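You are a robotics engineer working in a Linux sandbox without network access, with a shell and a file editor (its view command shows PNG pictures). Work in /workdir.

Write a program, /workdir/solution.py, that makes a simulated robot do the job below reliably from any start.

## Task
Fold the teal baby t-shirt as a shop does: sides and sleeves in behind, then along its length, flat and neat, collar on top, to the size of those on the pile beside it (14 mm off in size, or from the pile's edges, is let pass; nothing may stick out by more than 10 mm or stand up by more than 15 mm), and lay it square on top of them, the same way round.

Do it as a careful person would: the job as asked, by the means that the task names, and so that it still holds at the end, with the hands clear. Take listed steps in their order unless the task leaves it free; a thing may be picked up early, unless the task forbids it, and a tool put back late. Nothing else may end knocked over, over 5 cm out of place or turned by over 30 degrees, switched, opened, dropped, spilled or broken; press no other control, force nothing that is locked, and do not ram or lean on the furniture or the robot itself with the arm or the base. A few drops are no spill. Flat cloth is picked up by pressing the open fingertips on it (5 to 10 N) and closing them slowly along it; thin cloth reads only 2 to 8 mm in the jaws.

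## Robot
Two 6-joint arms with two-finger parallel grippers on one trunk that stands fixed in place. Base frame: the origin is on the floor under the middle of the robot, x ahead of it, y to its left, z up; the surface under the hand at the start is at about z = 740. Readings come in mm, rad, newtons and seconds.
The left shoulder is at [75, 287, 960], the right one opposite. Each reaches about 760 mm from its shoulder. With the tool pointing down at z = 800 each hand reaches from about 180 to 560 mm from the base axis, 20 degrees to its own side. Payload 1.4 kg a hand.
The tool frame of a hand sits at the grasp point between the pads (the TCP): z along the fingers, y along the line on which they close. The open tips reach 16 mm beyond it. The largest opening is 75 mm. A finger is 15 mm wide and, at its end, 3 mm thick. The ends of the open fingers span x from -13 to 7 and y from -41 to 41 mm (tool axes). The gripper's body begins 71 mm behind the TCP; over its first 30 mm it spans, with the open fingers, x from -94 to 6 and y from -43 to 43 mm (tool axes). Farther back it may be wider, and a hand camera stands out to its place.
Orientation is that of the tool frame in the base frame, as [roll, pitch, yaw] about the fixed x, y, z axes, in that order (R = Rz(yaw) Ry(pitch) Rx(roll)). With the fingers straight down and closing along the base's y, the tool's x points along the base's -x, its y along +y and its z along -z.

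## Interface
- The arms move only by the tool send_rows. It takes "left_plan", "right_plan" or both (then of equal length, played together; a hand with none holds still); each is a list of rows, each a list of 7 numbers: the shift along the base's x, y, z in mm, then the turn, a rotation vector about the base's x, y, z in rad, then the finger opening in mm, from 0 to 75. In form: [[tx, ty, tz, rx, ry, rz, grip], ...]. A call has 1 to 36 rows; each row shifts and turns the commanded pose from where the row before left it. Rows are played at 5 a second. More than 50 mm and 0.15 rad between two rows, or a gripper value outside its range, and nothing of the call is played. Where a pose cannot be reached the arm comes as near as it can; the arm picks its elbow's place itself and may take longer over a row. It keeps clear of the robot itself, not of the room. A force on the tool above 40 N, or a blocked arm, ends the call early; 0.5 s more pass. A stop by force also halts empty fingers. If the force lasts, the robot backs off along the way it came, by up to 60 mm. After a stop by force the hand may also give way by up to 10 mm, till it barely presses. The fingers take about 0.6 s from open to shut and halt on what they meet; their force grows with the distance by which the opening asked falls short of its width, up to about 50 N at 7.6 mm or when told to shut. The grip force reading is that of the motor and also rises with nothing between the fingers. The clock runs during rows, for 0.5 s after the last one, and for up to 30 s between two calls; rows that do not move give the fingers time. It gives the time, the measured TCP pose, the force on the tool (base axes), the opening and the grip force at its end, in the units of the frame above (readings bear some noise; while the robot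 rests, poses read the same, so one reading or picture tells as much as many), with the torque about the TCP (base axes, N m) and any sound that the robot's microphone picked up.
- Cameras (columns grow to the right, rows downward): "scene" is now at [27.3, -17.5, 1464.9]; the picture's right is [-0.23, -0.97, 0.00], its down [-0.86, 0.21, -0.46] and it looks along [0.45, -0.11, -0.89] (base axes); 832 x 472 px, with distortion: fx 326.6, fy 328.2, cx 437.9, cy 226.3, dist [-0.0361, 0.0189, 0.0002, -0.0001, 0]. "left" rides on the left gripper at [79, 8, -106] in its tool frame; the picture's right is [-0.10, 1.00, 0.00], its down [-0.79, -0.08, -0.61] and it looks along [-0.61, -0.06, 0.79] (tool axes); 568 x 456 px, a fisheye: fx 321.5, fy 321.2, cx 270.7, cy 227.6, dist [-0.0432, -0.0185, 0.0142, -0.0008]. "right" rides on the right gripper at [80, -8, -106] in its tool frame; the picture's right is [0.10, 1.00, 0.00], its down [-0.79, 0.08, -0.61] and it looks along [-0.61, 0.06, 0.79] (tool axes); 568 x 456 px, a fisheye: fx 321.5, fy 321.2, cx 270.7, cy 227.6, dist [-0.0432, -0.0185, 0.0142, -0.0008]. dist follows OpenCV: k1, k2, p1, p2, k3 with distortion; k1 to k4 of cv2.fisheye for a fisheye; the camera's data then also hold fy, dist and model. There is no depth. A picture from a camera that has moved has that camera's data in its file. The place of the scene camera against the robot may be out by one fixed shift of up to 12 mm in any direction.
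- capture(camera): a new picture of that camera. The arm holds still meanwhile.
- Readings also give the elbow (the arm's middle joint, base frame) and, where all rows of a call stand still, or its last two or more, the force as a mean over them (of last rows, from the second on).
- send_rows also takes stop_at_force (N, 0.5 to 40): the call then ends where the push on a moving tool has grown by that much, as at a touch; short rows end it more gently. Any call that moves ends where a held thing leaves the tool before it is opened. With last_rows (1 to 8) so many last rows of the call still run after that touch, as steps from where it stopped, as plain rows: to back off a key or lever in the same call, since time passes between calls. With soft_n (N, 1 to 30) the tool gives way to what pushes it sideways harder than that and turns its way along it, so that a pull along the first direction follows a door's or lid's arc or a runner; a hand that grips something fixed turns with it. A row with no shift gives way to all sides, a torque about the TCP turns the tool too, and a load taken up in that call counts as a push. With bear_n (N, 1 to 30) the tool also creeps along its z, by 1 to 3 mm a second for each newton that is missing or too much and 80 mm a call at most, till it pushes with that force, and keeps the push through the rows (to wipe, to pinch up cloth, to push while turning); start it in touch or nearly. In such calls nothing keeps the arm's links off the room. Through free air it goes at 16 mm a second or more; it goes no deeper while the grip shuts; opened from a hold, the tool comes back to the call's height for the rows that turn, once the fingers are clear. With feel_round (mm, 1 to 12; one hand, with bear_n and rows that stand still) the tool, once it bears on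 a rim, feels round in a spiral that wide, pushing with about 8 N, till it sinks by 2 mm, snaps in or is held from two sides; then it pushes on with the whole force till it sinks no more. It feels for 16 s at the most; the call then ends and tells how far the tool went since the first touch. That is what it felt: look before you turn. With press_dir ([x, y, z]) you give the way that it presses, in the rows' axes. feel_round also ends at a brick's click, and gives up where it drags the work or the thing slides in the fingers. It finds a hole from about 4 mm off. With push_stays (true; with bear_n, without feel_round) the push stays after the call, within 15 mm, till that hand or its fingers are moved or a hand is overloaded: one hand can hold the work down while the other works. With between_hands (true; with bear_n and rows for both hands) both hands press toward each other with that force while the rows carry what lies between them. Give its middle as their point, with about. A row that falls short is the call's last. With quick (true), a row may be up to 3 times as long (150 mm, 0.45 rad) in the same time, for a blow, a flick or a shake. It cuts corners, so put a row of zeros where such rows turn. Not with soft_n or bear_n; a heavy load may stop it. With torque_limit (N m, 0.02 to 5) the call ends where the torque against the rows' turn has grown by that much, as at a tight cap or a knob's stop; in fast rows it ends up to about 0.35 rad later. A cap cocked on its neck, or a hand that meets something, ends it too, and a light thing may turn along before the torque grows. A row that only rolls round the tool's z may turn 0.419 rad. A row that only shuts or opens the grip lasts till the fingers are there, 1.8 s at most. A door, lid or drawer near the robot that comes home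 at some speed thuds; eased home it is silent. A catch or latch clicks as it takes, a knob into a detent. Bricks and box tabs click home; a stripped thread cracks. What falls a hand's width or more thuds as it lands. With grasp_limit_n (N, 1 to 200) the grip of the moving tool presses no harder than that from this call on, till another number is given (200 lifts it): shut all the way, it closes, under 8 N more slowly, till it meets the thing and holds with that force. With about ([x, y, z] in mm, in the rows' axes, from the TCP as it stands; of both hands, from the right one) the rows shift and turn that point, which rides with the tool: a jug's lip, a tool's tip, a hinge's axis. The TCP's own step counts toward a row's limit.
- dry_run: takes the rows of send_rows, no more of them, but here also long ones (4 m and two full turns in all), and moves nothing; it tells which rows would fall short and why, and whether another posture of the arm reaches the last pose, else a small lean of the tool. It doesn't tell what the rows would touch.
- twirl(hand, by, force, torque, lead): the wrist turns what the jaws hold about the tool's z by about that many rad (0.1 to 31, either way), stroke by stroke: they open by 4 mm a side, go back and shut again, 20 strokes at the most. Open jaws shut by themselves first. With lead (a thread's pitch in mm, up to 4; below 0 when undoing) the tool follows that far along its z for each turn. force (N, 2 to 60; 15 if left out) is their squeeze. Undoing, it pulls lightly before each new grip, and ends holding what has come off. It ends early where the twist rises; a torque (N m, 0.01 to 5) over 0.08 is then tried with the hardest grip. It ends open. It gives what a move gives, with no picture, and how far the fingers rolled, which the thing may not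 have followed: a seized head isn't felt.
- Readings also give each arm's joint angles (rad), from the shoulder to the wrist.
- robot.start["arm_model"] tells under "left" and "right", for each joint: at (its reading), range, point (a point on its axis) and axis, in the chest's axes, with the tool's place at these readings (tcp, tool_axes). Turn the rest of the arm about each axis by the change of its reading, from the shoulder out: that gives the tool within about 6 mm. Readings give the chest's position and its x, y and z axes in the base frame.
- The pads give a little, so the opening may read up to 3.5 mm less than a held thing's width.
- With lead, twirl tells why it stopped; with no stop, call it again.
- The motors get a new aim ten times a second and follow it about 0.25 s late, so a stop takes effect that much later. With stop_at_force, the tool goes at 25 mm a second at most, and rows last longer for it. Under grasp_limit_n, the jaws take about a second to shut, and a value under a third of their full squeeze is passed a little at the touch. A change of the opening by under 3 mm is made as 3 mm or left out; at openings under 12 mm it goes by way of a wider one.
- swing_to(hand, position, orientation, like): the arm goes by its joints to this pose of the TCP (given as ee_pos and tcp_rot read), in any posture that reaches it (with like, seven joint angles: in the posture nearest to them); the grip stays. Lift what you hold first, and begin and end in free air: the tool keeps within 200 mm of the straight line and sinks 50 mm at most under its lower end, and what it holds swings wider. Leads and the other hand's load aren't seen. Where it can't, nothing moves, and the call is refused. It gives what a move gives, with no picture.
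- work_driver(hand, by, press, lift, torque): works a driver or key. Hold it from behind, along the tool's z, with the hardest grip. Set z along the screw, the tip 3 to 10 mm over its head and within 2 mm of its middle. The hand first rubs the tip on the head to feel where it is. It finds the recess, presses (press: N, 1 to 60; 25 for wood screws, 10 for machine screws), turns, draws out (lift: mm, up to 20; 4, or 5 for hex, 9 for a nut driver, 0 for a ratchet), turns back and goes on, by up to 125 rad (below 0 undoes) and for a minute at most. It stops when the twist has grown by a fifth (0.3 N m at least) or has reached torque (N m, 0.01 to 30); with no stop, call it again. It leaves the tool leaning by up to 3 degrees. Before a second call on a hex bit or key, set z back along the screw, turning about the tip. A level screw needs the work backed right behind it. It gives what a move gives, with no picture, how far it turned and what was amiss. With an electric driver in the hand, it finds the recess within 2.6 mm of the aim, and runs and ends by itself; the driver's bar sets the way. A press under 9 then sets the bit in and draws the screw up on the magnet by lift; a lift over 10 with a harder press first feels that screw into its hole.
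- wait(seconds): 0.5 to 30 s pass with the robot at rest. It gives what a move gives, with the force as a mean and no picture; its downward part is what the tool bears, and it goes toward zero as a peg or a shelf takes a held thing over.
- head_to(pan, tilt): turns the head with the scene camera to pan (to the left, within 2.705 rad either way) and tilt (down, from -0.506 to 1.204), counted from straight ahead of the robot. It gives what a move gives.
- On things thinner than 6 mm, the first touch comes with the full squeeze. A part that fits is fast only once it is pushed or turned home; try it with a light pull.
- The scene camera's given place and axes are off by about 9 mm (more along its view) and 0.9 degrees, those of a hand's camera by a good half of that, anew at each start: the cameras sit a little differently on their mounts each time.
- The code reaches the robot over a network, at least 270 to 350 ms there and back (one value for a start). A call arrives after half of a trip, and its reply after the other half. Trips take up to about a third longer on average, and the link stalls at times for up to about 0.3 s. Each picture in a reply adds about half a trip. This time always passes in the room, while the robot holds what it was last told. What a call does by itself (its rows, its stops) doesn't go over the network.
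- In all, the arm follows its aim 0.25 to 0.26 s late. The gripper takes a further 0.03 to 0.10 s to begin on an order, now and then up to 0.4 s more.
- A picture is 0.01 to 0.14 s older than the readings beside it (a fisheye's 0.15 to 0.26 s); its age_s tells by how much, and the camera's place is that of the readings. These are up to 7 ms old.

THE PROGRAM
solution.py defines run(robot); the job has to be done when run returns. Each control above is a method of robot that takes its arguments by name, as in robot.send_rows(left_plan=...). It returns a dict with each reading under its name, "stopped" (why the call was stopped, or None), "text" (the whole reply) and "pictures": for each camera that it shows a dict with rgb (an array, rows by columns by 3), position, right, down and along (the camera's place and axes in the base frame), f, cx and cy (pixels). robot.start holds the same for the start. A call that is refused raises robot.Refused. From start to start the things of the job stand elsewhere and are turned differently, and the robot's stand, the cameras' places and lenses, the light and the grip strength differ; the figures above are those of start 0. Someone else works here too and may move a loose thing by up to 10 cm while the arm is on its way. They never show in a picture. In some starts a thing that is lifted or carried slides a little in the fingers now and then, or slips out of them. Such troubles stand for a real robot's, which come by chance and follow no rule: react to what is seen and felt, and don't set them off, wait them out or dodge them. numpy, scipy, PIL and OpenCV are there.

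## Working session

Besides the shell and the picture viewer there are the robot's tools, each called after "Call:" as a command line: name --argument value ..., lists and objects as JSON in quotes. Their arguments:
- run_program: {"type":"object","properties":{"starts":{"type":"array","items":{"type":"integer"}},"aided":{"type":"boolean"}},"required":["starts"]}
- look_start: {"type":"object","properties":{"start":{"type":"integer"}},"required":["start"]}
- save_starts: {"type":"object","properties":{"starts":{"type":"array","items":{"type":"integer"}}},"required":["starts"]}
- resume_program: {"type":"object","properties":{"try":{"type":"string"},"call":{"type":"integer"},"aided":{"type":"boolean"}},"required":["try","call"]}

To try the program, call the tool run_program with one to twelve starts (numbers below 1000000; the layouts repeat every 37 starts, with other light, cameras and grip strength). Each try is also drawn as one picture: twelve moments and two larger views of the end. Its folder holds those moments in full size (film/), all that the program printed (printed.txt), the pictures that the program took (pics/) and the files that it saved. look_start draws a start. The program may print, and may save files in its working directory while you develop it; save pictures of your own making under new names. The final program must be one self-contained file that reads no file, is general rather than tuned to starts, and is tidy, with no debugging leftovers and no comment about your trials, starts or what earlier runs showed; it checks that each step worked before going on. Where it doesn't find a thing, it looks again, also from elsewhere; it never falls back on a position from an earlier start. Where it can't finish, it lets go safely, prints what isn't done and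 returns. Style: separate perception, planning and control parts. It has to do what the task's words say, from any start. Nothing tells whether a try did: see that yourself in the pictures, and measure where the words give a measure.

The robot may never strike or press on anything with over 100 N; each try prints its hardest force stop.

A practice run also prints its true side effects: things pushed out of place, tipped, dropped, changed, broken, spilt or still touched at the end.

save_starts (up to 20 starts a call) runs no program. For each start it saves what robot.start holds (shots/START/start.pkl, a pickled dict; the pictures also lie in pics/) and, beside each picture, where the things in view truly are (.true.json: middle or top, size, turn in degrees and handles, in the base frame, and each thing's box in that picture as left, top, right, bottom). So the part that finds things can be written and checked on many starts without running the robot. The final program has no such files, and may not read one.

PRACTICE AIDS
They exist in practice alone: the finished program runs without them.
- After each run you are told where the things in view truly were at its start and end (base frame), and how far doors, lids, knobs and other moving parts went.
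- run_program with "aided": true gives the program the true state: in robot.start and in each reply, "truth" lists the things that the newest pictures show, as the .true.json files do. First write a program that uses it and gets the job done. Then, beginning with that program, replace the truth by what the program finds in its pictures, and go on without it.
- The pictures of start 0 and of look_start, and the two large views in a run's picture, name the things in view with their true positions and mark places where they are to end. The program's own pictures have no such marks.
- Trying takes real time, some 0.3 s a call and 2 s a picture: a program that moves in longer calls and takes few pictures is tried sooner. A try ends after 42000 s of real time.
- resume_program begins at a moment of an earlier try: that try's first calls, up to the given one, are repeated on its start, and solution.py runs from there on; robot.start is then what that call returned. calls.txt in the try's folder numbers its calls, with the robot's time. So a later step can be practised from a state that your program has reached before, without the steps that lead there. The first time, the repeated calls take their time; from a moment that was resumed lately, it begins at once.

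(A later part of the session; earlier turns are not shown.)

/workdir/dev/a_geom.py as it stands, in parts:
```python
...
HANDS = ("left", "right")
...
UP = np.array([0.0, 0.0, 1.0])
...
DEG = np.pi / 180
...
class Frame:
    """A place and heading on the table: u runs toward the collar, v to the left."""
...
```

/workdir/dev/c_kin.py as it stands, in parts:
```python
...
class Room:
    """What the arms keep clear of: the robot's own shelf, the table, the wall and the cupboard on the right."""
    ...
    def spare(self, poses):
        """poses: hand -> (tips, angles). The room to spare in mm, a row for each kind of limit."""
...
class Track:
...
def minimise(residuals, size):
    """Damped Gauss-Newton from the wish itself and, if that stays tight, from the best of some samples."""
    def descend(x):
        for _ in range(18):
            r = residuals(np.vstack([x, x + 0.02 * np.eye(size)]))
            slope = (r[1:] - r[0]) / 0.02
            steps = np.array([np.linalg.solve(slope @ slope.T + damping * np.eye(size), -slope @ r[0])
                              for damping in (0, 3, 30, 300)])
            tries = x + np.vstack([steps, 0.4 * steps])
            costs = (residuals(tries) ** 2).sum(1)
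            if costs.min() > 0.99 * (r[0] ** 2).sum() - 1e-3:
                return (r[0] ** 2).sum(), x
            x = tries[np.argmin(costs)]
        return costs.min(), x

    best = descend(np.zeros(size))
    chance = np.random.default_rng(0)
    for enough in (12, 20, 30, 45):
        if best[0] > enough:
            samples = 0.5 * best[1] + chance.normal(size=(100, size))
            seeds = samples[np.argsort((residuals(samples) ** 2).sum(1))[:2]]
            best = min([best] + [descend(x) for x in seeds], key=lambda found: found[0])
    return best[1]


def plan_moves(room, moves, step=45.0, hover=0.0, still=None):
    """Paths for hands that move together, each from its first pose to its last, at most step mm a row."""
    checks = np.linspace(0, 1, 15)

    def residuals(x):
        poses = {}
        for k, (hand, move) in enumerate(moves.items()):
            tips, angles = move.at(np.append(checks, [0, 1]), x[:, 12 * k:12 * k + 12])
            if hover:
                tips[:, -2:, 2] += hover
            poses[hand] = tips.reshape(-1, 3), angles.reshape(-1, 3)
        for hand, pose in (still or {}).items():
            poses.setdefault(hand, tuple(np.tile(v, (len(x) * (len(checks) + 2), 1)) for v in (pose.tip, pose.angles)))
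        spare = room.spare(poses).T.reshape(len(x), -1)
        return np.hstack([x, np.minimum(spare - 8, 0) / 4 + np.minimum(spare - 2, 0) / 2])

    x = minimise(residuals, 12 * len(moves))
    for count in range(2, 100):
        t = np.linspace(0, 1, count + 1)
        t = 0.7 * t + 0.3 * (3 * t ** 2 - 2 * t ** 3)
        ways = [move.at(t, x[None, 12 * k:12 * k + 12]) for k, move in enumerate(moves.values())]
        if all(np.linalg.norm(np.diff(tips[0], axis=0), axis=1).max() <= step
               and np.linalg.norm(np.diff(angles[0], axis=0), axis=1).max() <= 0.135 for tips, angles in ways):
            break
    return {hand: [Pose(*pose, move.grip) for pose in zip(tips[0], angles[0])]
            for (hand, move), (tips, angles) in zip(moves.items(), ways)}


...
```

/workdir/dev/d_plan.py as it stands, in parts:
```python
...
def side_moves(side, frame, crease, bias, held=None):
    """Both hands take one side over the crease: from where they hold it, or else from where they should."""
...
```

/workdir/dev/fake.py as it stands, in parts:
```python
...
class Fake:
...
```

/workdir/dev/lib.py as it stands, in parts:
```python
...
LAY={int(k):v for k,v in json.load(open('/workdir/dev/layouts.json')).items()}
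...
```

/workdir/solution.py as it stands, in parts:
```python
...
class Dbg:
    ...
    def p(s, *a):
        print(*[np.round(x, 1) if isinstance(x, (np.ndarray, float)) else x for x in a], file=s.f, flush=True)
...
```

```bash
cd /workdir/dev; cat j_job.py
```

```text
# ----------------------------------------------------------------------------------------------------- the job

class Job:
    """frame: where the shirt lies. shape: its outline in that frame when it was last seen whole."""

    def __init__(self, robot):
        self.arms, self.eyes = Arms(robot), Eyes(robot)
        self.frame, self.shape = Frame((0, 0), 0), SHIRT
        self.crease = CREASE.copy()
        self.pile = self.size = None

    def steps(self):
        return [("finding the shirt", self.survey),
                ("folding in the left side", lambda: self.fold_side("left")),
                ("folding in the right side", lambda: self.fold_side("right")),
                ("folding the shirt along its length", self.fold_length),
                ("laying the shirt on the pile", self.lay_on_pile),
                ("patting the shirt flat and square", self.finish)]

    def attempt(self, step):
        for tries_left in (2, 1, 0):
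            try:
                return step()
            except Again as reason:
                DBG.p('AGAIN', reason)  # DEV
                if not tries_left:
                    raise Trouble(reason) from reason
                self.arms.back_off()

    # Looking

    def locate(self, height=4):
        """Finds the shirt as it was last left, wherever it now lies."""
        DBG.tag = 'locate'  # DEV
        patch = self.eyes.shirt(height)
        fit = place_shape(self.shape, patch, self.frame.angle)
        DBG.p('locate', self.frame.local(fit.frame.origin), fit.frame.angle / DEG, round(100 * fit.share))  # DEV
        if fit.share < 0.6:
            raise Trouble("the shirt does not lie as it should")
        self.frame, self.shape = fit.frame, fit.frame.local(patch.outline)
        return patch

    def follow(self, height, unchanged, guess=None, reach=25):
        """Follows the shirt by that part of its rim which has kept its shape, while the arms hide some of it."""
        patch, guess = self.eyes.shirt(height), guess or self.frame
        fit = match(self.shape, patch.rim(unchanged(*guess.local(patch.points).T)), guess, reach, 0.14)
        DBG.p('follow', DBG.tag, self.frame.local(fit.frame.origin), (fit.frame.angle - self.frame.angle) / DEG, round(100 * fit.share))  # DEV
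        self.frame = fit.frame if fit.share > 0.6 else guess
        return patch

    def check_unmoved(self, height):
        fit = match(self.shape, self.eyes.shirt(height).rim(), self.frame, 25, 0.14)
        if fit.share < 0.5 or np.linalg.norm(fit.frame.origin - self.frame.origin) > 12:
            raise Again("the shirt has moved")

    def offset_seen(self, hand, sight, shape, spot, height):
        """Where the hand's camera sees a spot of the shirt, less where it is taken to be; None if it is unsure."""
        bias = self.arms.bias[hand]
        fit = seen_from_hand(*sight, height + bias[2], shape, Frame(self.frame.origin + bias[:2], self.frame.angle))
        offset = fit.frame.world(self.frame.local(spot)) - spot
        DBG.p('   align', hand, offset, 'turn', (fit.frame.angle - self.frame.angle) / DEG, 'share', round(fit.share * 100), 'scale', round(fit.scale * 100), 'z', bias[2])  # DEV
        return offset if fit.share > 0.6 else None

    def sight(self, hand):
        DBG.tag = 'hover'  # DEV
        pose = self.arms.pose(hand)
        return self.eyes.hand_view(hand, pose), pose.tip

    def survey(self):
        """Finds the shirt and the table, and ties the scene camera to the arms by a look from the left hand."""
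        arms = self.arms
        arms.park()
        DBG.tag = 'start'  # DEV
        self.frame, edges = self.eyes.survey()
        arms.room = Room(edges[0] - 25, edges[1])
        spot = self.frame.world([205, 150])
        wish = Pose(at_height(spot, 25), [self.frame.angle + 10 * DEG, -10 * DEG, 0], 40)
        stance = arms.plan({"left": pressing_track(wish, wish)}, hover=35)["left"][0]
        arms.hover({"left": stance}, 5)
        offset = self.offset_seen("left", self.sight("left"), SHIRT, spot, 3)
        self.check_unmoved(3)
        if offset is None:
            raise Again("the hand's camera does not find the shirt")
        self.eyes.shift[:2] += offset
        arms.room = Room(*(edges + offset))
        DBG.p('shift', self.eyes.shift, 'room', edges + offset)  # DEV
        arms.park(["left"], 20)

    # Taking hold

    def take(self, grabs, shape):
        """Each hand finds its spot with its own camera, feels for the table and pinches until the jaws read cloth."""
        arms, cloth = self.arms, next(iter(grabs.values())).cloth
        stances = {h: grab.closing()[0] for h, grab in grabs.items()}
        arms.hover(stances, cloth.hover - cloth.thick)
        sights = {h: self.sight(h) for h in grabs}

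        def align(hand):
            offset = self.offset_seen(hand, sights[hand], shape, grabs[hand].spot, cloth.rim_height)
            if offset is None or np.linalg.norm(offset - arms.bias[hand][:2]) > 25:
                return None
            change, arms.bias[hand][:2] = np.linalg.norm(offset - arms.bias[hand][:2]), offset
            return change

        if None in [align(h) for h in grabs]:
            self.check_unmoved(cloth.rim_height)
        arms.lower(stances, (cloth.hover - cloth.thick - 2, cloth.hover - cloth.thick - 6, 9))
        empty = grabs
        for attempt in range(3):
            if attempt:
                for grab in empty.values():
                    grab.bite_deeper()
                stances = {h: grab.closing()[0] for h, grab in empty.items()}
                arms.move({h: [arms.aim[h].moved(9 * UP, 12)] for h in empty})
                arms.lower(stances, (cloth.hover - 8, cloth.hover - 8, 9))
            for h in empty:
                arms.bias[h][2] = arms.touch(h) - stances[h].tip[2]
            astray = {h: stances[h] for h in empty if not attempt and (align(h) or 0) > 3}
            if astray:
                arms.move({h: [arms.aim[h].moved(7 * UP)] + [p.moved(arms.bias[h] + z * UP) for z in (7, 4, 1)]
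                           for h, p in astray.items()})
            arms.pinch(empty)
            DBG.pinched(self, empty, attempt)  # DEV
            empty = {h: grab for h, grab in empty.items() if not cloth.holds * (1 - 0.15 * attempt) <= arms.opening(h) < 18}
            if not empty:
                return
        raise Again("the fingers get no hold of the cloth")

    # Folding

    def fold_side(self, side):
        arms, k = self.arms, SIDE[side]
        self.locate()

        def other_side(u, v):
            return k * v < 45

        loose = self.crease + [5, 8]
        paths = arms.plan(side_moves(side, self.frame, loose, arms.bias), 28, 45)
        grabs = {h: Grab(self.frame.world(uv), -k * self.frame.v, paths[h][0].angles, self.frame.world(SHIRT), SINGLE)
                 for h, (uv, _) in side_holds(side).items()}
        self.take(grabs, SHIRT)
        DBG.tag = 'pinched'  # DEV
        self.follow(4, other_side)
        arms.carry(arms.plan(side_moves(side, self.frame, loose, arms.bias, arms.aim), 24))
        DBG.tag = 'held'  # DEV
        excess = self.follow(4, other_side).crease(self.frame, side) - self.crease
        DBG.p('HELD', side, 'wish', self.crease, 'excess', excess, [arms.opening(h) for h in grabs])  # DEV
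        arms.play(arms.plan(tightening_moves(side, self.frame, excess, arms.aim), 10))
        arms.release(grabs, 22, 22)
        DBG.tag = 'folded'  # DEV
        patch = self.follow(4, other_side)
        shape, crease = self.frame.local(patch.outline), patch.crease(self.frame, side)
        DBG.p('FOLDED', side, crease, 'max', (k * shape[:, 1]).max())  # DEV
        if (k * shape[:, 1]).max() > 110 or np.isnan(crease).any():
            raise Again("the side has not stayed folded")
        self.shape, self.crease = shape, np.clip(2 * CREASE - crease, CREASE - 8, CREASE + 10)

    def fold_length(self):
        arms = self.arms
        patch = self.locate()
        too_near = NEAREST_HEM - self.frame.world([[0, 70], [0, -70]])[:, 0].min()
        if too_near > 4:
            start = Pose(at_height(self.frame.world([230, 0]), 3) + arms.bias["left"], [self.frame.angle, 0, 0], 56)
            arms.press_along("left", start, start.moved(level((too_near + LAG + 3) * self.frame.u)), 4)
            arms.park(["left"], 45)
            patch = self.locate()
        frame = self.frame = match(STRIP, patch.rim(), self.frame, 20, 0.1).frame
        self.shape = frame.local(patch.outline)
        holds = {h: np.array([HEM_DEPTH, SIDE[h] * (np.nan_to_num(patch.crease(frame, h)[0], nan=CREASE[0]) - 15)])
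                 for h in HANDS}
        paths = arms.plan(hem_stances(frame, holds, arms.bias))
        grabs = {h: Grab(frame.world(holds[h]), frame.u, paths[h][0].angles, patch.outline, DOUBLE) for h in HANDS}
        self.take(grabs, self.shape)
        lifts, drawn = hem_lifts(frame, arms.aim)
        arms.carry(arms.plan(lifts, 30))
        DBG.tag = 'drawn'  # DEV
        self.follow(4, lambda u, v: u > 200, Frame(frame.world([-drawn, 0]), frame.angle), 50)
        arms.carry(arms.plan(hem_moves(self.frame, holds, arms.bias, arms.aim), 32, 20))
        DBG.look(self, 'hemheld')  # DEV
        arms.release(grabs, 26, 22)
        self.find_packet()
        if abs(self.size - PILE_SIZE).max() > 35:
            raise (Again if self.size[0] > 320 else Trouble)("the shirt has not come out at the size of the pile")

    # Stacking

    def find_packet(self, support=0.0):
        DBG.tag = 'packet'  # DEV
        patch = self.eyes.shirt(support + 12)
        self.frame, self.size = patch.box(self.frame.angle)
        self.shape = self.frame.local(patch.outline)
        DBG.p('PACKET', self.frame.origin, self.frame.angle / DEG, self.size)  # DEV
        return patch

    def bring_alongside(self):
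        """Slides the packet under two fingertips until it lies square beside the pile."""
        arms, hand = self.arms, "left"
        goal = Frame(self.pile.world([0, -(PILE_SIZE[1] + self.size[1]) / 2 - PILE_GAP]), self.pile.angle)

        def is_there(slack):
            return (np.all(abs(goal.local(self.frame.origin)) < slack * np.array([3, 7]))
                    and abs(goal.angle - self.frame.angle) < slack * 2.5 * DEG)

        if is_there(2):
            return True
        ahead = goal.origin + LAG * unit(goal.origin - self.frame.origin)
        start = Pose(at_height(self.frame.origin, 6) + arms.bias[hand], [self.frame.angle, 0, 0], 56)
        arms.press_along(hand, start, Pose(at_height(ahead, 6) + arms.bias[hand], [goal.angle, 0, 0], 56), 4)
        for _ in range(2):
            DBG.tag = 'shoved'  # DEV
            self.follow(12, lambda u, v: u < 200, goal, 40)
            DBG.p('SHOVED', goal.local(self.frame.origin), (self.frame.angle - goal.angle) / DEG)  # DEV
            if is_there(1):
                break
            arms.press_on(hand, goal.origin - self.frame.origin, goal.angle - self.frame.angle, 4)
        arms.park([hand], 45)
        return False

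    def lay_on_pile(self):
        arms, hand = self.arms, "left"
        for attempt in range(3):
            DBG.tag = 'pile'  # DEV
            self.pile = self.eyes.pile()
            patch = self.find_packet()
            DBG.p('PILE', self.pile.origin, self.pile.angle / DEG, 'packet at', self.pile.local(self.frame.origin), (self.frame.angle - self.pile.angle) / DEG)  # DEV
            if attempt == 2 or self.bring_alongside():
                break
        packet, pile, width = self.frame, self.pile, self.size[1]
        bias = arms.bias[hand].copy()
        path = arms.plan({hand: roll_track(packet, width, pile, bias)}, 32, 30)[hand]
        DBG.p('ROLL', [np.round((path[k].angles - [pile.angle, 0, 0]) / DEG) for k in (0, len(path) // 2, -1)])  # DEV
        grab = Grab(packet.world([0, 30 - width / 2]), packet.v, path[0].angles, patch.outline, PACKET)
        self.take({hand: grab}, self.shape)
        path = [arms.aim[hand]] + [p.moved(arms.bias[hand] - bias) for p in path[1:]]
        arms.carry({hand: path})
        self.straighten(hand, path[-4:])
        arms.release({hand: grab}, 36, 26)

    def straighten(self, hand, descent):
        """Looks at the packet while it is still held, and if need be raises its edge and lays it down anew."""
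        for _ in range(2):
            DBG.tag = 'laid'  # DEV
            frame, _ = self.eyes.shirt(PILE_TOP + 12).box(self.pile.angle)
            u, v = self.pile.local(frame.origin)
            swing = (frame.angle - self.pile.angle) * PILE_SIZE[1] / 2
            shift = np.clip([(u + swing) / 2 - (u - swing), -v], (-20, 0), (20, 30))
            DBG.p('LAID', u, v, (frame.angle - self.pile.angle) / DEG, 'shift', shift)  # DEV
            if shift.max() < 5 and shift.min() > -5:
                return
            lifted, descent = descent[::-1], [p.moved(level(self.pile.world(shift) - self.pile.origin)) for p in descent]
            if not self.arms.play({hand: lifted[1:] + descent + descent[-1:]}):
                return

    def finish(self):
        arms, hand = self.arms, "left"
        self.frame = self.pile
        self.find_packet(PILE_TOP)
        DBG.p('RESULT', self.pile.local(self.frame.origin), (self.frame.angle - self.pile.angle) / DEG, self.size)  # DEV
        if np.linalg.norm(self.frame.origin - self.pile.origin) > 50:
            raise Trouble("the shirt does not lie on the pile")
        for uv in ((-55, -35), (-55, 35), (35, 35), (35, -35)):
            pose = Pose(at_height(self.frame.world(uv), PILE_TOP + 10) + arms.bias[hand], [self.frame.angle, 0, 0], 50)
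            arms.press_along(hand, pose, pose, 6)
            arms.move({hand: [arms.aim[hand].moved(z * UP) for z in (25, 50)]})
            DBG.look(self, 'pat')  # DEV
        arms.park([hand])
        self.find_packet(PILE_TOP)
        seen = self.pile.local(self.frame.world(self.shape))
        off = max(abs(np.append(seen.max(0), -seen.min(0)) - np.tile(PILE_SIZE / 2, 2)).max(), abs(self.size - PILE_SIZE).max())
        DBG.p('FINAL', self.pile.local(self.frame.origin), (self.frame.angle - self.pile.angle) / DEG, self.size, 'off', off)  # DEV
        DBG.end(self)  # DEV
        if off > 14:
            raise Trouble(f"it lies on the pile, but is {off:.0f} mm off the pile's size or edges")


def run(robot):
    DBG.begin(robot)  # DEV
    job = Job(robot)
    steps = job.steps()
    for done, (_, step) in enumerate(steps):
        try:
            job.attempt(step)
        except (Trouble, robot.Refused) as reason:
            DBG.p('GIVE UP', reason)  # DEV
            job.arms.back_off()
            print(f"Not done: {', '.join(name for name, _ in steps[done:])} ({reason}).")
            return
        except Exception:  # DEV
            import traceback; DBG.p(traceback.format_exc()); print('crashed'); return  # DEV
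    print("The shirt is folded and lies on the pile.")
```

```bash
cd /workdir/dev; cat fake.py; cat lib.py show.py; cat lg.sh; cat t3.py; ls /workdir; ls /workdir/runs 2>/dev/null | tail -5
```

```text
"""Kinematic stand-in with crude cloth and pictures: checks row limits, reach, and that the program runs through."""
from lib import *
import sys
Rot=Rotation
class Refused(Exception): pass
def cloud(shape):
    lo=shape.min(0);m=np.zeros((np.ptp(shape,axis=0)+2).astype(int)[::-1],np.uint8);cv2.fillPoly(m,[np.round(shape-lo).astype(np.int32)],1)
    return np.argwhere(m)[:,::-1]+lo
class Fake:
    Refused=Refused
    def __init__(s,i):
        s.start=start(i);s.l=l=LAY[i]
        s.start['truth']=json.load(open(f'/workdir/shots/{i}/pics/000_scene.true.json'))['things']
        s.r=dict(s.start); s.t=0
        s.p={h:np.array(s.r[h+'_ee_pos']) for h in HANDS};s.R={h:Rot.from_euler('xyz',s.r[h+'_tcp_rot']) for h in s.p};s.g={h:75 for h in s.p}
        s.c=Frame(l['hem'],l['ang']).world(cloud(SHIRT));s.y=Frame(l['pile'],l['pang']).world(cloud(FOLDED));s.hold={};s.z=3;s.folds=0;s.worst=(99,)
        s.room=Room(l['pivot'][0]+337,l['pivot'][1]+75);s.calls=0;s.hook=None
    def tip(s,h): return s.p[h]+s.R[h].as_matrix()@TIP
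    def out(s):
        r=dict(s.r);r['time_s']=s.t;r['text']='';r['stopped']=None;s.calls+=1
        for h in s.p: r[h+'_ee_pos']=s.p[h]+[0,0,max(742-s.tip(h)[2],0)];r[h+'_tcp_rot']=s.R[h].as_euler('xyz');r[h+'_opening']=max(s.g[h],5 if h in s.hold else 0);r[h+'_force']=[0,0,0]
        if s.hook: s.hook(s)
        return r
    def cloth(s,was):
        for h in HANDS:
            t=s.tip(h)
            if s.g[h]<1 and h not in s.hold and t[2]<800 and np.linalg.norm(s.c-t[:2],axis=1).min()<10: s.hold[h]=dict(at=t[:2].copy(),high=False,yaw=tool_angles(s.R[h].as_matrix())[0])
        for h,k in s.hold.items(): k['high']|=s.tip(h)[2]>770
        low=[h for h,k in s.hold.items() if not k['high'] and np.linalg.norm(s.tip(h)[:2]-was[h][:2])>.5 and abs(s.tip(h)[2]-was[h][2])<6]
        if False:
            d=np.mean([s.tip(h)[:2]-was[h][:2] for h in low],0);s.c+=d
            for k in s.hold.values(): k['at']+=d
        if s.folds==2 and len(s.hold)==2:
            t=np.mean([s.tip(h) for h in HANDS],0);a=np.mean([k['at'] for k in s.hold.values()],0);u=unit(s.c.mean(0)-a);H=t[2]-740
            d=(a-t[:2])@u+H*H/260
            if d>0 and H<128: 
                s.c-=d*u
                for k in s.hold.values(): k['at']-=d*u
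        if s.folds==3 and 'left' in s.hold:
            k=s.hold['left'];n=heading(s.l['pang']+np.pi/2)
            if k['high'] and 'e' not in k: e=s.c-k['at']+n*22;k['e']=e-2*(e@n)[:,None]*n;s.z=52
            if 'e' in k and s.g['left']<1: s.c=s.tip('left')[:2]+k['e']
        elif len(s.hold)==2 and max(s.g.values())<1 and all(k['high'] and s.tip(h)[2]<772 for h,k in s.hold.items()):
            k=s.hold['left'];c=k.setdefault('c0',s.c)
            a=np.mean([k['at'] for k in s.hold.values()],0);b=np.mean([s.tip(h)[:2] for h in HANDS],0)
            n=unit(b-a);d=(c-(a+b)/2)@n+3.5;s.c=c-2*np.minimum(d,0)[:,None]*n+(d<0)[:,None]*7*n*np.minimum(-d/15,1)[:,None]
        done=[h for h in s.hold if s.g[h]>8]
        if done:
            s.folds+=s.hold[done[0]]['high']
            for h in done: del s.hold[h]
    def send_rows(s,left_plan=None,right_plan=None,**k):
        q=3 if k.get('quick') else 1
        if left_plan and right_plan: assert len(left_plan)==len(right_plan)
        n=len(left_plan or right_plan);assert 1<=n<=36
        for j in range(n):
            was={h:s.tip(h) for h in HANDS}
            for h,pl in(('left',left_plan),('right',right_plan)):
                if pl is None: continue
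                r=pl[j];assert np.linalg.norm(r[:3])<=50*q and np.linalg.norm(r[3:6])<=.15*q and 0<=r[6]<=75,(h,r)
                s.p[h]=s.p[h]+r[:3];s.R[h]=Rot.from_rotvec(r[3:6])*s.R[h];s.g[h]=r[6]
            if k.get('stop_at_force') and any(pl and s.tip(h)[2]<742 for h,pl in(('left',left_plan),('right',right_plan))):
                s.t+=j*.2+.85;return dict(s.out(),stopped='touch')
            s.cloth(was)
            a=s.room.spare({h:(s.tip(h)[None],tool_angles(s.R[h].as_matrix())[None]) for h in HANDS})[:,0]
            names=[h[0]+m for h in HANDS for m in('Reach','Furn','Table','Body','Fold')]+['AA','AA','HH']
            s.worst=min(s.worst,(round(a.min()),names[a.argmin()],round(s.t),j))
        if k.get('bear_n'):
            for h,pl in(('left',left_plan),('right',right_plan)):
                if pl and abs(s.g[h]-56)<.1:
                    d=np.sum(pl,0);t=s.tip(h)[:2];s.c=Frame(t-6*unit(d[:2]),d[5]).world(s.c-t+d[:2])
            for h,pl in(('left',left_plan),('right',right_plan)):
                if pl: s.p[h][2]+=736-s.tip(h)[2]+abs(s.R[h].as_matrix()[2,1])*s.g[h]/2
        s.t+=n*.2+.85;return s.out()
    def head_to(s,**k): s.t+=1.5;return s.out()
    def wait(s,seconds): s.t+=seconds;return s.out()
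    def capture(s,camera):
        s.t+=.4;p=dict(s.start['pictures'][camera]);p['dist']=np.zeros(5)
        if camera=='scene':
            a=np.array([np.cos(.2)*np.cos(1.05),np.sin(.2)*np.cos(1.05),-np.sin(1.05)]);r=np.array([np.sin(.2),-np.cos(.2),0]);p.update(along=a,right=r,down=np.cross(a,r),position=np.array([28,0,1465.]))
        else:
            R=s.R[camera].as_matrix();k=SIDE[camera]
            p.update(position=s.p[camera]+R@[79,8*k,-106],right=R@[-.1*k,.995,0],down=R@[-.79,-.08*k,-.61],along=R@[-.61,-.06*k,.79])
        H,W=p['rgb'].shape[:2];u,v=np.meshgrid((np.arange(W)-p['cx'])/p['f'],(np.arange(H)-p['cy'])/p['fy'])
        if camera!='scene': r=np.hypot(u,v)+1e-9;u,v=u*np.tan(r)/r,v*np.tan(r)/r
        d=p['along']+u[...,None]*p['right']+v[...,None]*p['down'];im=np.full((H,W,3),120,np.uint8)
        def hit(z): return p['position'][:2]+d[...,:2]*((740+z-p['position'][2])/np.minimum(d[...,2],-1e-3))[...,None]
        x=hit(0);im[(x[...,0]<s.room.far)&(x[...,1]>s.room.right)&(x[...,1]<s.room.right+750)]=(135,100,72)
        for pts,z,c in((s.y,32,(140,118,48)),(s.c,s.z,(30,80,80))):
            m=np.zeros((1400,1400),np.uint8);q=np.round(pts+[0,500]).astype(int).clip(0,1399);m[q[:,1],q[:,0]]=1;m=cv2.morphologyEx(m,cv2.MORPH_CLOSE,np.ones((3,3),np.uint8))
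            im[cv2.remap(m,(hit(z)+[0,500]).astype(np.float32),None,cv2.INTER_NEAREST)>0]=c
        if camera=='scene': im[hit(122)[...,0]<157]=35
        else:
            for k in(1,-1): cv2.fillPoly(im,[np.round(project(p,s.p[camera]+np.array([(x,k*(s.g[camera]/2+y),z) for x,y,z in[(6,0,11),(6,2.5,11),(6,25,-55),(-8,0,-50)]])@R.T)).astype(np.int32)],(50,50,50))
        p['rgb']=im
        return dict(pictures={camera:p},truth=s.start['truth'],stopped=None,text='')
if __name__=='__main__':
    for i in sys.argv[1:]:
        os.makedirs('/tmp/fk/'+i,exist_ok=True);os.chdir('/tmp/fk/'+i);os.system('rm -f snap*')
        g={};exec(compile(open('/workdir/solution.py').read(),'/workdir/solution.py','exec'),g);f=Fake(int(i));t0=time.process_time();g['run'](f)
        P=Frame(f.l['pile'],f.l['pang']);q=P.local(f.c)
        print(i,'t %.0f cpu %.0f'%(f.t,time.process_time()-t0),'worst',f.worst,'box',q.min(0).round(),q.max(0).round(),flush=True)
import os
for f in ('a_geom.py','b_see.py','c_kin.py'): exec(open('/workdir/dev/'+f).read())
from show import *
LAY={int(k):v for k,v in json.load(open('/workdir/dev/layouts.json')).items()}
np.set_printoptions(precision=1,suppress=True,linewidth=200)
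def rpose(r,h):
    ax=Rotation.from_euler('xyz',r[h+'_tcp_rot']).as_matrix();return Pose(r[h+'_ee_pos']+ax@TIP,tool_angles(ax),r[h+'_opening'])
def tv_im(tv,polys=(),pts=()):
    im=np.ascontiguousarray(gam(tv.rgb.clip(0,255)))
    for p,c in polys: cv2.polylines(im,[np.round((p-tv.low)*16).astype(np.int32)],True,c,1,cv2.LINE_AA,4)
    for p,c in pts:
        for q in np.atleast_2d(p): cv2.circle(im,tuple(int(v) for v in np.round(q-tv.low)),1,c,-1)
    return np.ascontiguousarray(im.transpose(1,0,2)[::-1,::-1])
"""show.py RUN PATTERN [starts] : mosaics of snapshots"""
import sys,glob
from cam import *
def snaps(run,s,pat): return sorted(glob.glob(f'/workdir/runs/{run}_start{s}/snap_*{pat}*.pkl'))
def L(f): return pickle.load(open(f,'rb'))
def teal(x):
    for t in x.get('truth') or []:
        if 'teal' in t['name']: return t
def gam(im,g=.75): return (255*(im/255.)**g).astype(np.uint8)
def lab(im,t):
    im=np.ascontiguousarray(im);cv2.putText(im,t,(3,14),0,.5,(255,255,255),1,cv2.LINE_AA);return im
def top(f,w=300,h=420,res=1.2,c=None,z=745):
    x=L(f);c=c if c is not None else teal(x)['centre']
    return lab(gam(ortho(x['pic'],z,c[0]-h/2-10,c[0]+h/2-10,c[1]-w/2,c[1]+w/2,res)),f.split('start',1)[1].replace('/snap','')[:-10])
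def hand(f,crop=(90,400,110,470),s=1):
    im=L(f)['pic']['rgb'][::-1,::-1][crop[0]:crop[1],crop[2]:crop[3]]
    return lab(gam(cv2.resize(im,None,fx=s,fy=s,interpolation=cv2.INTER_AREA)),f.split('start',1)[1].replace('/snap','')[:-4])
def mosaic(rows,name='/workdir/dev/m.png'):
    H=[max(i.shape[0] for i in r) for r in rows if r];rows=[r for r in rows if r];W=max(sum(i.shape[1] for i in r) for r in rows)
    M=np.zeros((sum(H),W,3),np.uint8);y=0
    for r,h in zip(rows,H):
        x=0
        for i in r: M[y:y+i.shape[0],x:x+i.shape[1]]=i;x+=i.shape[1]
        y+=h
    save(name,M)
def near(f,c=None,r=80,size=256):
    x=L(f);t=teal(x);c=np.array(c if c is not None else t['centre'],float);px=project(x['pic'],c[None])[0].astype(int)
    im=np.pad(x['pic']['rgb'],((r,r),(r,r),(0,0)))[px[1]:px[1]+2*r,px[0]:px[0]+2*r]
    if 'scene' not in f: im=im[::-1,::-1]
    return lab(gam(cv2.resize(im,(size,size),interpolation=cv2.INTER_CUBIC)),f.split('start',1)[1].replace('/snap','')[:-4]+(' %d'%t['top_z'] if t else ''))
#!/bin/bash
# lg.sh RUN START [pattern]
grep -E "${3:-TRUE|PINCH|RESULT|STAGED|packet|pile|stopped|Error|spare}" /workdir/runs/$1_start$2/log.txt | grep -v '^      \[' | sed -E "s/'own_corners'.*'lies/'lies/; s/'//g; s/lies_open/open/" | awk '/TRUE pile/{printf " pile %s %s %s\n",$3,$4,$6;next} /TRUE/{printf "%s",$0;next} {print}' | cut -c1-170
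from lib import *
exec(open('d_plan.py').read())
bias={h:UP.copy() for h in HANDS}
names=[h[0]+n for h in HANDS for n in ('Reach','Furn','Table','Body','Fold')]+['AA','AA','HH']
def show(room,paths):
    a=room.spare({h:(np.array([q.tip for q in paths[h]]),np.array([q.angles for q in paths[h]])) for h in HANDS})
    return ' '.join('%s%d@%d'%(names[i],a[i].min(),a[i].argmin()) for i in range(len(a)) if a[i].min()<3)+' '+str([(paths[h][n].angles/DEG).round().astype(int).tolist() for h in HANDS for n in (0,-1)])
for k in map(int,sys.argv[1:]):
    v=LAY[k];room=Room(v['pivot'][0]+337,v['pivot'][1]+75)
    for side,dv,cr in (('left',0,(82,88)),('left',12,(76,79)),('right',10,(82,88)),('right',-4,(76,79))):
        F=Frame(np.add(v['hem'],[-5,dv]),v['ang'])
        print(k,side,dv,show(room,plan_moves(room,side_moves(side,F,np.array(cr,float),bias),28,45 if cr[0]>80 else 0)))
__pycache__
dev
pics
runs
shots
solution.py
start0
015_start12
016_start12
017_start12
018_start12
019_start12
```

```bash
cd /workdir/dev; for i in 1 11 31 9 27 2 3 4 8; do echo "== $i"; grep -E "SPARE|PINCH" /tmp/fk/$i/log.txt | cut -c1-100 | tr '\n' ';'; echo; done; python3 t3.py 1 11 31 9
```

```text
== 1
PINCH left 0 5.0 yaw 20 lean -18 open 26.0;PINCH right 0 5.0 yaw -2 lean -7 open 26.0;   SPARE -9 AA 15/16 locate;PINCH right 0 5.0 yaw -11 lean 28 open 27.0;PINCH left 0 5.0 yaw 34 lean -7 open 35.0;   SPARE -2 AA 0/19 pinched;   SPARE -14 HH 1/22 held;PINCH left 0 5.0 yaw -89 lean 30 open 34.0;PINCH right 0 5.0 yaw 91 lean 30 open 35.0;PINCH left 0 5.0 yaw -47 lean 13 open 45.0;
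== 11
PINCH left 0 5.0 yaw 18 lean -2 open 26.0;PINCH right 0 5.0 yaw 18 lean -8 open 30.0;   SPARE -13 rFurn 16/17 locate;PINCH right 0 5.0 yaw 32 lean -14 open 37.0;PINCH left 0 5.0 yaw -3 lean -8 open 26.0;   SPARE -4 rFurn 0/14 pinched;PINCH left 0 5.0 yaw -92 lean 30 open 35.0;PINCH right 0 5.0 yaw 88 lean 30 open 36.0;PINCH left 0 5.0 yaw -31 lean -2 open 43.0;
== 31
PINCH left 0 5.0 yaw 31 lean -26 open 25.0;PINCH right 0 5.0 yaw 17 lean -9 open 27.0;   SPARE -7 AA 17/18 locate;PINCH right 0 5.0 yaw -10 lean -3 open 26.0;PINCH left 0 5.0 yaw 38 lean -6 open 34.0;   SPARE 0 AA 0/15 pinched;   SPARE -10 HH 1/15 held;PINCH left 0 5.0 yaw -84 lean 30 open 35.0;PINCH right 0 5.0 yaw 96 lean 30 open 36.0;PINCH left 0 5.0 yaw -5 lean 10 open 39.0;
== 9
PINCH left 0 5.0 yaw 26 lean -6 open 26.0;PINCH right 0 5.0 yaw 26 lean -8 open 30.0;   SPARE -7 rFurn 16/17 locate;PINCH right 0 5.0 yaw 19 lean -2 open 36.0;PINCH left 0 5.0 yaw -23 lean -5 open 32.0;   SPARE -1 rFurn 0/14 pinched;PINCH left 0 5.0 yaw -85 lean 30 open 35.0;PINCH right 0 5.0 yaw 95 lean 30 open 36.0;PINCH left 0 5.0 yaw 33 lean 28 open 41.0;
== 27
PINCH left 0 5.0 yaw 26 lean -6 open 26.0;PINCH right 0 5.0 yaw 31 lean -8 open 31.0;   SPARE -5 AA 16/18 locate;PINCH right 0 5.0 yaw -19 lean 3 open 25.0;PINCH left 0 5.0 yaw 27 lean -7 open 30.0;PINCH left 0 5.0 yaw -84 lean 30 open 35.0;PINCH right 0 5.0 yaw 96 lean 30 open 36.0;PINCH left 0 5.0 yaw 5 lean 0 open 40.0;
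== 2
PINCH left 0 5.0 yaw 22 lean -8 open 26.0;PINCH right 0 5.0 yaw 26 lean -8 open 31.0;   SPARE -2 AA 16/18 locate;PINCH right 0 5.0 yaw -20 lean -2 open 25.0;PINCH left 0 5.0 yaw 16 lean -6 open 28.0;   SPARE 0 lBody 0/14 pinched;PINCH left 0 5.0 yaw -88 lean 30 open 35.0;PINCH right 0 5.0 yaw 92 lean 30 open 35.0;PINCH left 0 5.0 yaw 24 lean 11 open 40.0;
== 3
PINCH left 0 5.0 yaw 20 lean -2 open 25.0;PINCH right 0 5.0 yaw 1 lean -4 open 26.0;   SPARE -3 HH 15/17 locate;PINCH right 0 5.0 yaw -18 lean 11 open 26.0;PINCH left 0 5.0 yaw -19 lean -4 open 29.0;PINCH left 0 5.0 yaw -92 lean 30 open 35.0;PINCH right 0 5.0 yaw 88 lean 30 open 35.0;PINCH left 0 5.0 yaw -4 lean 17 open 39.0;
== 4
PINCH left 0 5.0 yaw 27 lean -9 open 26.0;PINCH right 0 5.0 yaw 33 lean -7 open 32.0;PINCH right 0 5.0 yaw -1 lean 15 open 28.0;PINCH left 0 5.0 yaw 30 lean -5 open 30.0;   SPARE -2 HH 1/14 held;PINCH left 0 5.0 yaw -83 lean 30 open 34.0;PINCH right 0 5.0 yaw 97 lean 30 open 36.0;PINCH left 0 5.0 yaw 16 lean 0 open 40.0;
== 8
   SPARE -5 AA 12/13 locate;PINCH left 0 5.0 yaw 22 lean -7 open 25.0;PINCH right 0 5.0 yaw -25 lean -4 open 31.0;   SPARE 1 AA 0/14 pinched;PINCH right 0 5.0 yaw -7 lean 34 open 28.0;PINCH left 0 5.0 yaw -62 lean 20 open 39.0;PINCH left 0 5.0 yaw -90 lean 30 open 35.0;PINCH right 0 5.0 yaw 90 lean 30 open 34.0;PINCH left 0 5.0 yaw 3 lean 24 open 39.0;
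1 left 0  [[21, -10, 0], [-20, 5, 12], [-2, -7, 0], [-27, -5, 22]]
1 left 12  [[20, -12, 0], [-24, 5, 14], [-7, -7, 0], [-32, -3, 19]]
1 right 10  [[27, -12, 0], [38, -11, -29], [-8, 22, 0], [21, 35, -5]]
1 right -4  [[-34, -5, 0], [7, 2, -5], [-42, 25, 0], [18, 11, 4]]
11 left 0  [[16, -3, 0], [-24, 9, 3], [16, -8, 0], [-34, -3, 18]]
11 left 12  [[17, -4, 0], [-24, 8, 3], [17, -8, 0], [-32, -4, 19]]
11 right 10  [[-38, -6, 0], [15, 1, -11], [-45, 23, 0], [13, 8, -9]]
11 right -4  [[-24, -6, 0], [17, -1, -15], [-52, 30, 0], [16, 7, -14]]
31 left 0  [[28, -7, 0], [-17, 14, -6], [33, -10, 0], [-26, 0, 13]]
31 left 12  [[26, -23, 0], [-21, 29, 14], [14, -8, 0], [-41, -6, 23]]
31 right 10  [[30, -4, 0], [21, -4, -10], [-16, -2, 0], [24, 6, -1]]
31 right -4  [[36, -6, 0], [28, -2, -14], [-14, -6, 0], [24, 6, -7]]
9 left 0  [[25, -5, 0], [-18, 6, 9], [27, -8, 0], [-23, -3, 20]]
9 left 12  [[25, -6, 0], [-17, 6, 9], [27, -8, 0], [-25, -3, 20]]
9 right 10 rFurn2@0 [[-21, -6, 0], [23, 0, -1], [-2, 10, 0], [25, 8, 2]]
9 right -4  [[-22, -6, 0], [34, -7, -25], [17, -4, 0], [30, 10, -6]]
```

```bash
cd /workdir/dev; python3 - <<'E'
import re
s=open('c_kin.py').read()
old=s[s.index("    best = descend(np.zeros(size))"):s.index("def plan_moves")]
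new='''    best = descend(np.zeros(size))
    chance = np.random.default_rng(0)
    for side, enough in ((1, 12), (-1, 16), (0, 20), (-1, 25), (1, 30), (-1, 40), (0, 50), (-1, 60)):
        if best[0] > enough:
            samples = 0.6 * side * best[1] + chance.normal(size=(100, size))
            seeds = samples[np.argsort((residuals(samples) ** 2).sum(1))[:2]]
            best = min([best] + [descend(x) for x in seeds], key=lambda found: found[0])
    return best[1]


'''
open('c_kin.py','w').write(s.replace(old,new))
E
./mk.sh a_geom.py b_see.py c_kin.py d_plan.py e_ctl.py z_dbg.py j_job.py
(python3 fake.py 1 31 27 3 8 > /tmp/fa.txt 2>&1 & python3 fake.py 11 9 2 4 > /tmp/fb.txt 2>&1; wait); cat /tmp/fa.txt /tmp/fb.txt | grep worst
for i in 1 11 31 9 27 2 3 4 8; do echo "== $i"; grep -E "SPARE|PINCH" /tmp/fk/$i/log.txt | cut -c1-100 | head -7| tr '\n' ';'; echo; done
```

```text
built
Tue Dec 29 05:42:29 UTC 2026
1 t 169 cpu 12 worst (-10, 'lBody', 120, 2) box [-89. -78.] [101.  90.]
31 t 170 cpu 12 worst (-9, 'AA', 42, 0) box [-88. -80.] [102.  83.]
27 t 168 cpu 13 worst (-5, 'AA', 37, 15) box [-91. -82.] [99. 80.]
3 t 154 cpu 10 worst (-3, 'HH', 36, 14) box [-90. -82.] [100.  83.]
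8 t 156 cpu 12 worst (-7, 'AA', 16, 0) box [-89. -82.] [100.  85.]
11 t 169 cpu 14 worst (1, 'lBody', 125, 0) box [-91. -80.] [98. 86.]
9 t 166 cpu 14 worst (-6, 'AA', 43, 3) box [-88. -85.] [101.  77.]
2 t 168 cpu 11 worst (-3, 'AA', 36, 15) box [-88. -83.] [101.  80.]
4 t 164 cpu 10 worst (-2, 'HH', 56, 7) box [-89. -83.] [101.  80.]
== 1
PINCH left 0 5.0 yaw 20 lean -18 open 26.0;PINCH right 0 5.0 yaw -2 lean -7 open 26.0;   SPARE -1 HH 15/17 locate;PINCH right 0 5.0 yaw -26 lean 26 open 25.0;PINCH left 0 5.0 yaw -61 lean -4 open 39.0;PINCH left 0 5.0 yaw -89 lean 30 open 35.0;PINCH right 0 5.0 yaw 91 lean 30 open 34.0;
== 11
PINCH left 0 5.0 yaw 18 lean -2 open 26.0;PINCH right 0 5.0 yaw 18 lean -8 open 30.0;PINCH right 0 5.0 yaw -51 lean 28 open 29.0;PINCH left 0 5.0 yaw -28 lean -5 open 31.0;   SPARE -1 lBody 0/20 pinched;PINCH left 0 5.0 yaw -93 lean 30 open 35.0;PINCH right 0 5.0 yaw 87 lean 30 open 36.0;
== 31
PINCH left 0 5.0 yaw 31 lean -26 open 25.0;PINCH right 0 5.0 yaw 17 lean -9 open 27.0;   SPARE -7 AA 17/18 locate;PINCH right 0 5.0 yaw -13 lean -3 open 26.0;PINCH left 0 5.0 yaw 38 lean -6 open 34.0;   SPARE 0 AA 0/14 pinched;PINCH left 0 5.0 yaw -84 lean 30 open 35.0;
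== 9
PINCH left 0 5.0 yaw 26 lean -6 open 26.0;PINCH right 0 5.0 yaw 26 lean -8 open 30.0;   SPARE -2 AA 16/17 locate;PINCH right 0 5.0 yaw 0 lean 24 open 29.0;PINCH left 0 5.0 yaw 26 lean -11 open 30.0;   SPARE 0 AA 0/14 pinched;PINCH left 0 5.0 yaw -85 lean 30 open 35.0;
== 27
PINCH left 0 5.0 yaw 26 lean -6 open 26.0;PINCH right 0 5.0 yaw 31 lean -8 open 31.0;   SPARE -5 AA 16/18 locate;PINCH right 0 5.0 yaw -19 lean 3 open 25.0;PINCH left 0 5.0 yaw 27 lean -7 open 30.0;PINCH left 0 5.0 yaw -84 lean 30 open 35.0;PINCH right 0 5.0 yaw 96 lean 30 open 36.0;
== 2
PINCH left 0 5.0 yaw 22 lean -8 open 26.0;PINCH right 0 5.0 yaw 26 lean -8 open 31.0;   SPARE -3 AA 16/18 locate;PINCH right 0 5.0 yaw -20 lean -2 open 25.0;PINCH left 0 5.0 yaw 16 lean -6 open 28.0;   SPARE 0 lBody 0/14 pinched;PINCH left 0 5.0 yaw -88 lean 30 open 35.0;
== 3
PINCH left 0 5.0 yaw 20 lean -2 open 25.0;PINCH right 0 5.0 yaw 1 lean -4 open 26.0;   SPARE -3 HH 15/17 locate;PINCH right 0 5.0 yaw -18 lean 11 open 26.0;PINCH left 0 5.0 yaw -19 lean -4 open 29.0;PINCH left 0 5.0 yaw -92 lean 30 open 35.0;PINCH right 0 5.0 yaw 88 lean 30 open 35.0;
== 4
PINCH left 0 5.0 yaw 27 lean -9 open 26.0;PINCH right 0 5.0 yaw 33 lean -7 open 32.0;PINCH right 0 5.0 yaw -1 lean 15 open 28.0;PINCH left 0 5.0 yaw 30 lean -5 open 30.0;   SPARE -2 HH 1/14 held;PINCH left 0 5.0 yaw -83 lean 30 open 34.0;PINCH right 0 5.0 yaw 97 lean 30 open 36.0;
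== 8
   SPARE -5 AA 12/13 locate;PINCH left 0 5.0 yaw 22 lean -7 open 25.0;PINCH right 0 5.0 yaw -25 lean -4 open 31.0;   SPARE 1 AA 0/14 pinched;PINCH right 0 5.0 yaw -2 lean 34 open 30.0;PINCH left 0 5.0 yaw -58 lean 13 open 39.0;PINCH left 0 5.0 yaw -90 lean 30 open 35.0;
```

```bash
cd /workdir/dev; cat > t4.py <<'E'
from lib import *
exec(open('d_plan.py').read())
bias={h:UP.copy() for h in HANDS}
names=[h[0]+n for h in HANDS for n in ('Reach','Furn','Table','Body','Fold')]+['AA','AA','HH']
def show(room,paths):
    a=room.spare({h:(np.array([q.tip for q in paths[h]]),np.array([q.angles for q in paths[h]])) for h in HANDS})
    return ' '.join('%s%d@%d'%(names[i],a[i].min(),a[i].argmin()) for i in range(len(a)) if a[i].min()<3)+' '+str([(paths[h][n].angles/DEG).round().astype(int).tolist() for h in HANDS for n in (0,-1)])
for k in map(int,sys.argv[1:]):
    v=LAY[k];room=Room(v['pivot'][0]+337,v['pivot'][1]+75)
    for side,dv,cr,hv in (('right',0,(82,88),45),('right',0,(82,88),0),('right',0,(76,82),45),('right',0,(76,82),0),('right',12,(76,82),45)):
        F=Frame(np.add(v['hem'],[0,dv]),v['ang'])
        print(k,side,dv,cr,hv,show(room,plan_moves(room,side_moves(side,F,np.array(cr,float),bias),28,hv)))
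E
python3 t4.py 31 27 2; grep -h -E "FOLDED|HELD" /tmp/fk/{31,27,2}/log.txt
```

```text
31 right 0 (82, 88) 45  [[37, -7, 0], [31, -6, -23], [-18, -4, 0], [22, 6, -6]]
31 right 0 (82, 88) 0  [[35, -6, 0], [24, -4, -20], [-14, -4, 0], [27, 5, -10]]
31 right 0 (76, 82) 45  [[37, -7, 0], [37, -7, -24], [-17, -4, 0], [16, 8, -5]]
31 right 0 (76, 82) 0  [[36, -3, 0], [21, -3, -18], [-10, -4, 0], [9, 11, -13]]
31 right 12 (76, 82) 45  [[30, -4, 0], [10, -2, -12], [-9, -4, 0], [26, 8, -2]]
27 right 0 (82, 88) 45  [[26, -6, 0], [31, -6, -23], [-18, 1, 0], [25, 5, -13]]
27 right 0 (82, 88) 0  [[23, -6, 0], [31, -1, -16], [-17, 2, 0], [25, 4, -18]]
27 right 0 (76, 82) 45  [[26, -7, 0], [36, -6, -24], [-19, 2, 0], [24, 6, -14]]
27 right 0 (76, 82) 0  [[23, -6, 0], [29, -4, -19], [-17, 1, 0], [25, 2, -11]]
27 right 12 (76, 82) 45  [[17, -6, 0], [29, -1, -16], [-16, 2, 0], [25, 6, -5]]
2 right 0 (82, 88) 45  [[16, -6, 0], [26, -8, -19], [-22, -1, 0], [23, 4, -14]]
2 right 0 (82, 88) 0  [[12, -6, 0], [27, -2, -17], [-20, -2, 0], [21, 4, -19]]
2 right 0 (76, 82) 45  [[15, -5, 0], [34, -8, -25], [-19, -3, 0], [22, 4, -13]]
2 right 0 (76, 82) 0  [[12, -5, 0], [26, -2, -16], [-19, -2, 0], [22, 2, -10]]
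2 right 12 (76, 82) 45  [[7, -6, 0], [34, -7, -24], [-20, -2, 0], [20, 6, -14]]
HELD left wish [77. 80.] excess [ 7.6 12.3] [5.0, 5.0]
FOLDED left [74.5 80.9] max 82.8
HELD right wish [79.5 79.1] excess [10.3 12.1] [5.0, 5.0]
FOLDED right [77.6 78.6] max 80.2
HELD left wish [77. 80.] excess [ 7.9 12.3] [5.0, 5.0]
FOLDED left [74.1 80.4] max 83.3
HELD right wish [79.9 79.6] excess [10.2 11.8] [5.0, 5.0]
FOLDED right [78.1 79.6] max 80.5
HELD left wish [77. 80.] excess [ 8.5 12.7] [5.0, 5.0]
FOLDED left [74.4 80.7] max 82.6
HELD right wish [79.6 79.3] excess [ 9.7 12.1] [5.0, 5.0]
FOLDED right [77.1 79.1] max 80.4
```

```bash
cd /workdir/dev; cat > t5.py <<'E'
from fake import *
i=sys.argv[1]
os.chdir('/tmp/fk/'+i)
g={};exec(compile(open('/workdir/solution.py').read(),'/workdir/solution.py','exec'),g);f=Fake(int(i))
pm=g['plan_moves']
def spy(room,moves,step=45.,hover=0.,still=None):
    r=pm(room,moves,step,hover,still)
    if hover==45:
        a=room.spare({h:(np.array([q.tip for q in r[h]]),np.array([q.angles for q in r[h]])) for h in HANDS})
        print({h:(p[0].tip,p[-1].tip,p[0].angles/DEG,p[-1].angles/DEG) for h,p in r.items()});print(a[-3:].round())
    return r
g['plan_moves']=spy
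g['run'](f)
print(LAY[int(i)])
E
python3 t5.py 31; grep -E "align|locate" /tmp/fk/31/log.txt | head -12
```

```text
{'left': (array([435.8, 153.5, 741. ]), array([468.5, -53.6, 756. ]), array([ 30.8, -26.1,   0. ]), array([-17.5,  25.2,   8.9])), 'right': (array([216.7,  62.5, 741. ]), array([234.8, -22.7, 755. ]), array([17.2, -9. ,  0. ]), array([-43.4,  -6.2,  24. ]))}
[[55. 59. 61. 69. 72. 71. 69. 66. 63. 60. 62. 66. 63. 56. 52. 49. 46.]
 [22. 17. 14.  8.  7.  8. 10. 12. 14. 19. 25. 30. 36. 42. 49. 49. 46.]
 [85. 80. 75. 70. 62. 53. 46. 40. 34. 25. 16. 10.  7.  7.  9. 13. 18.]]
{'right': (array([ 479.8, -244.8,  740.5]), array([465.8, -34.8, 758.5]), array([-13.4,  -3. ,   0. ]), array([28.5,  5.4, -4.5])), 'left': (array([ 245.3, -200. ,  740.5]), array([ 244.8, -118.8,  754.5]), array([37.7, -6.3,  0. ]), array([  7.5,  -3.7, -19.7]))}
[[ 8. 11. 11.  9. 11. 11. 11. 11. 10. 10.  8.  8.  9.]
 [47. 45. 46. 49. 47. 46. 42. 32. 25. 22. 23. 27. 29.]
 [47. 48. 51. 55. 57. 59. 59. 52. 44. 35. 27. 20. 13.]]
The shirt is folded and lies on the pile.
{'centre': [395.0, -51.0], 'hem': [213.5, -69.5], 'ang': 0.10358110898065882, 'pivot': [341.0, -374.0], 'pile': [426.0, 323.0], 'pang': -0.06981317007977318}
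   align left [-3.  -0.9] turn -0.4 share 100 scale 101 z 1.0
   TRUE locate [[395, -51, 742], 749, [555, -34, 742]] pile [426, 323, -4]
locate [-3.6 -0.3] 6.0 100
   align left [0.9 0.5] turn 0.1 share 100 scale 101 z 1.0
   align right [ 2.3 -1.1] turn -0.0 share 100 scale 96 z 1.0
   align left [1.  0.4] turn -0.0 share 100 scale 101 z 0.5
   align right [ 2.3 -0.9] turn -0.2 share 100 scale 96 z 0.5
   TRUE locate [[395, -51, 742], 749, [555, -34, 742]] pile [426, 323, -4]
locate [-0.  0.] 6.0 100
   SPARE -7 AA 17/18 locate
   align right [0.5 1. ] turn -0.0 share 100 scale 101 z 0.5
   align left [1.4 1.6] turn 0.2 share 100 scale 96 z 0.5
```

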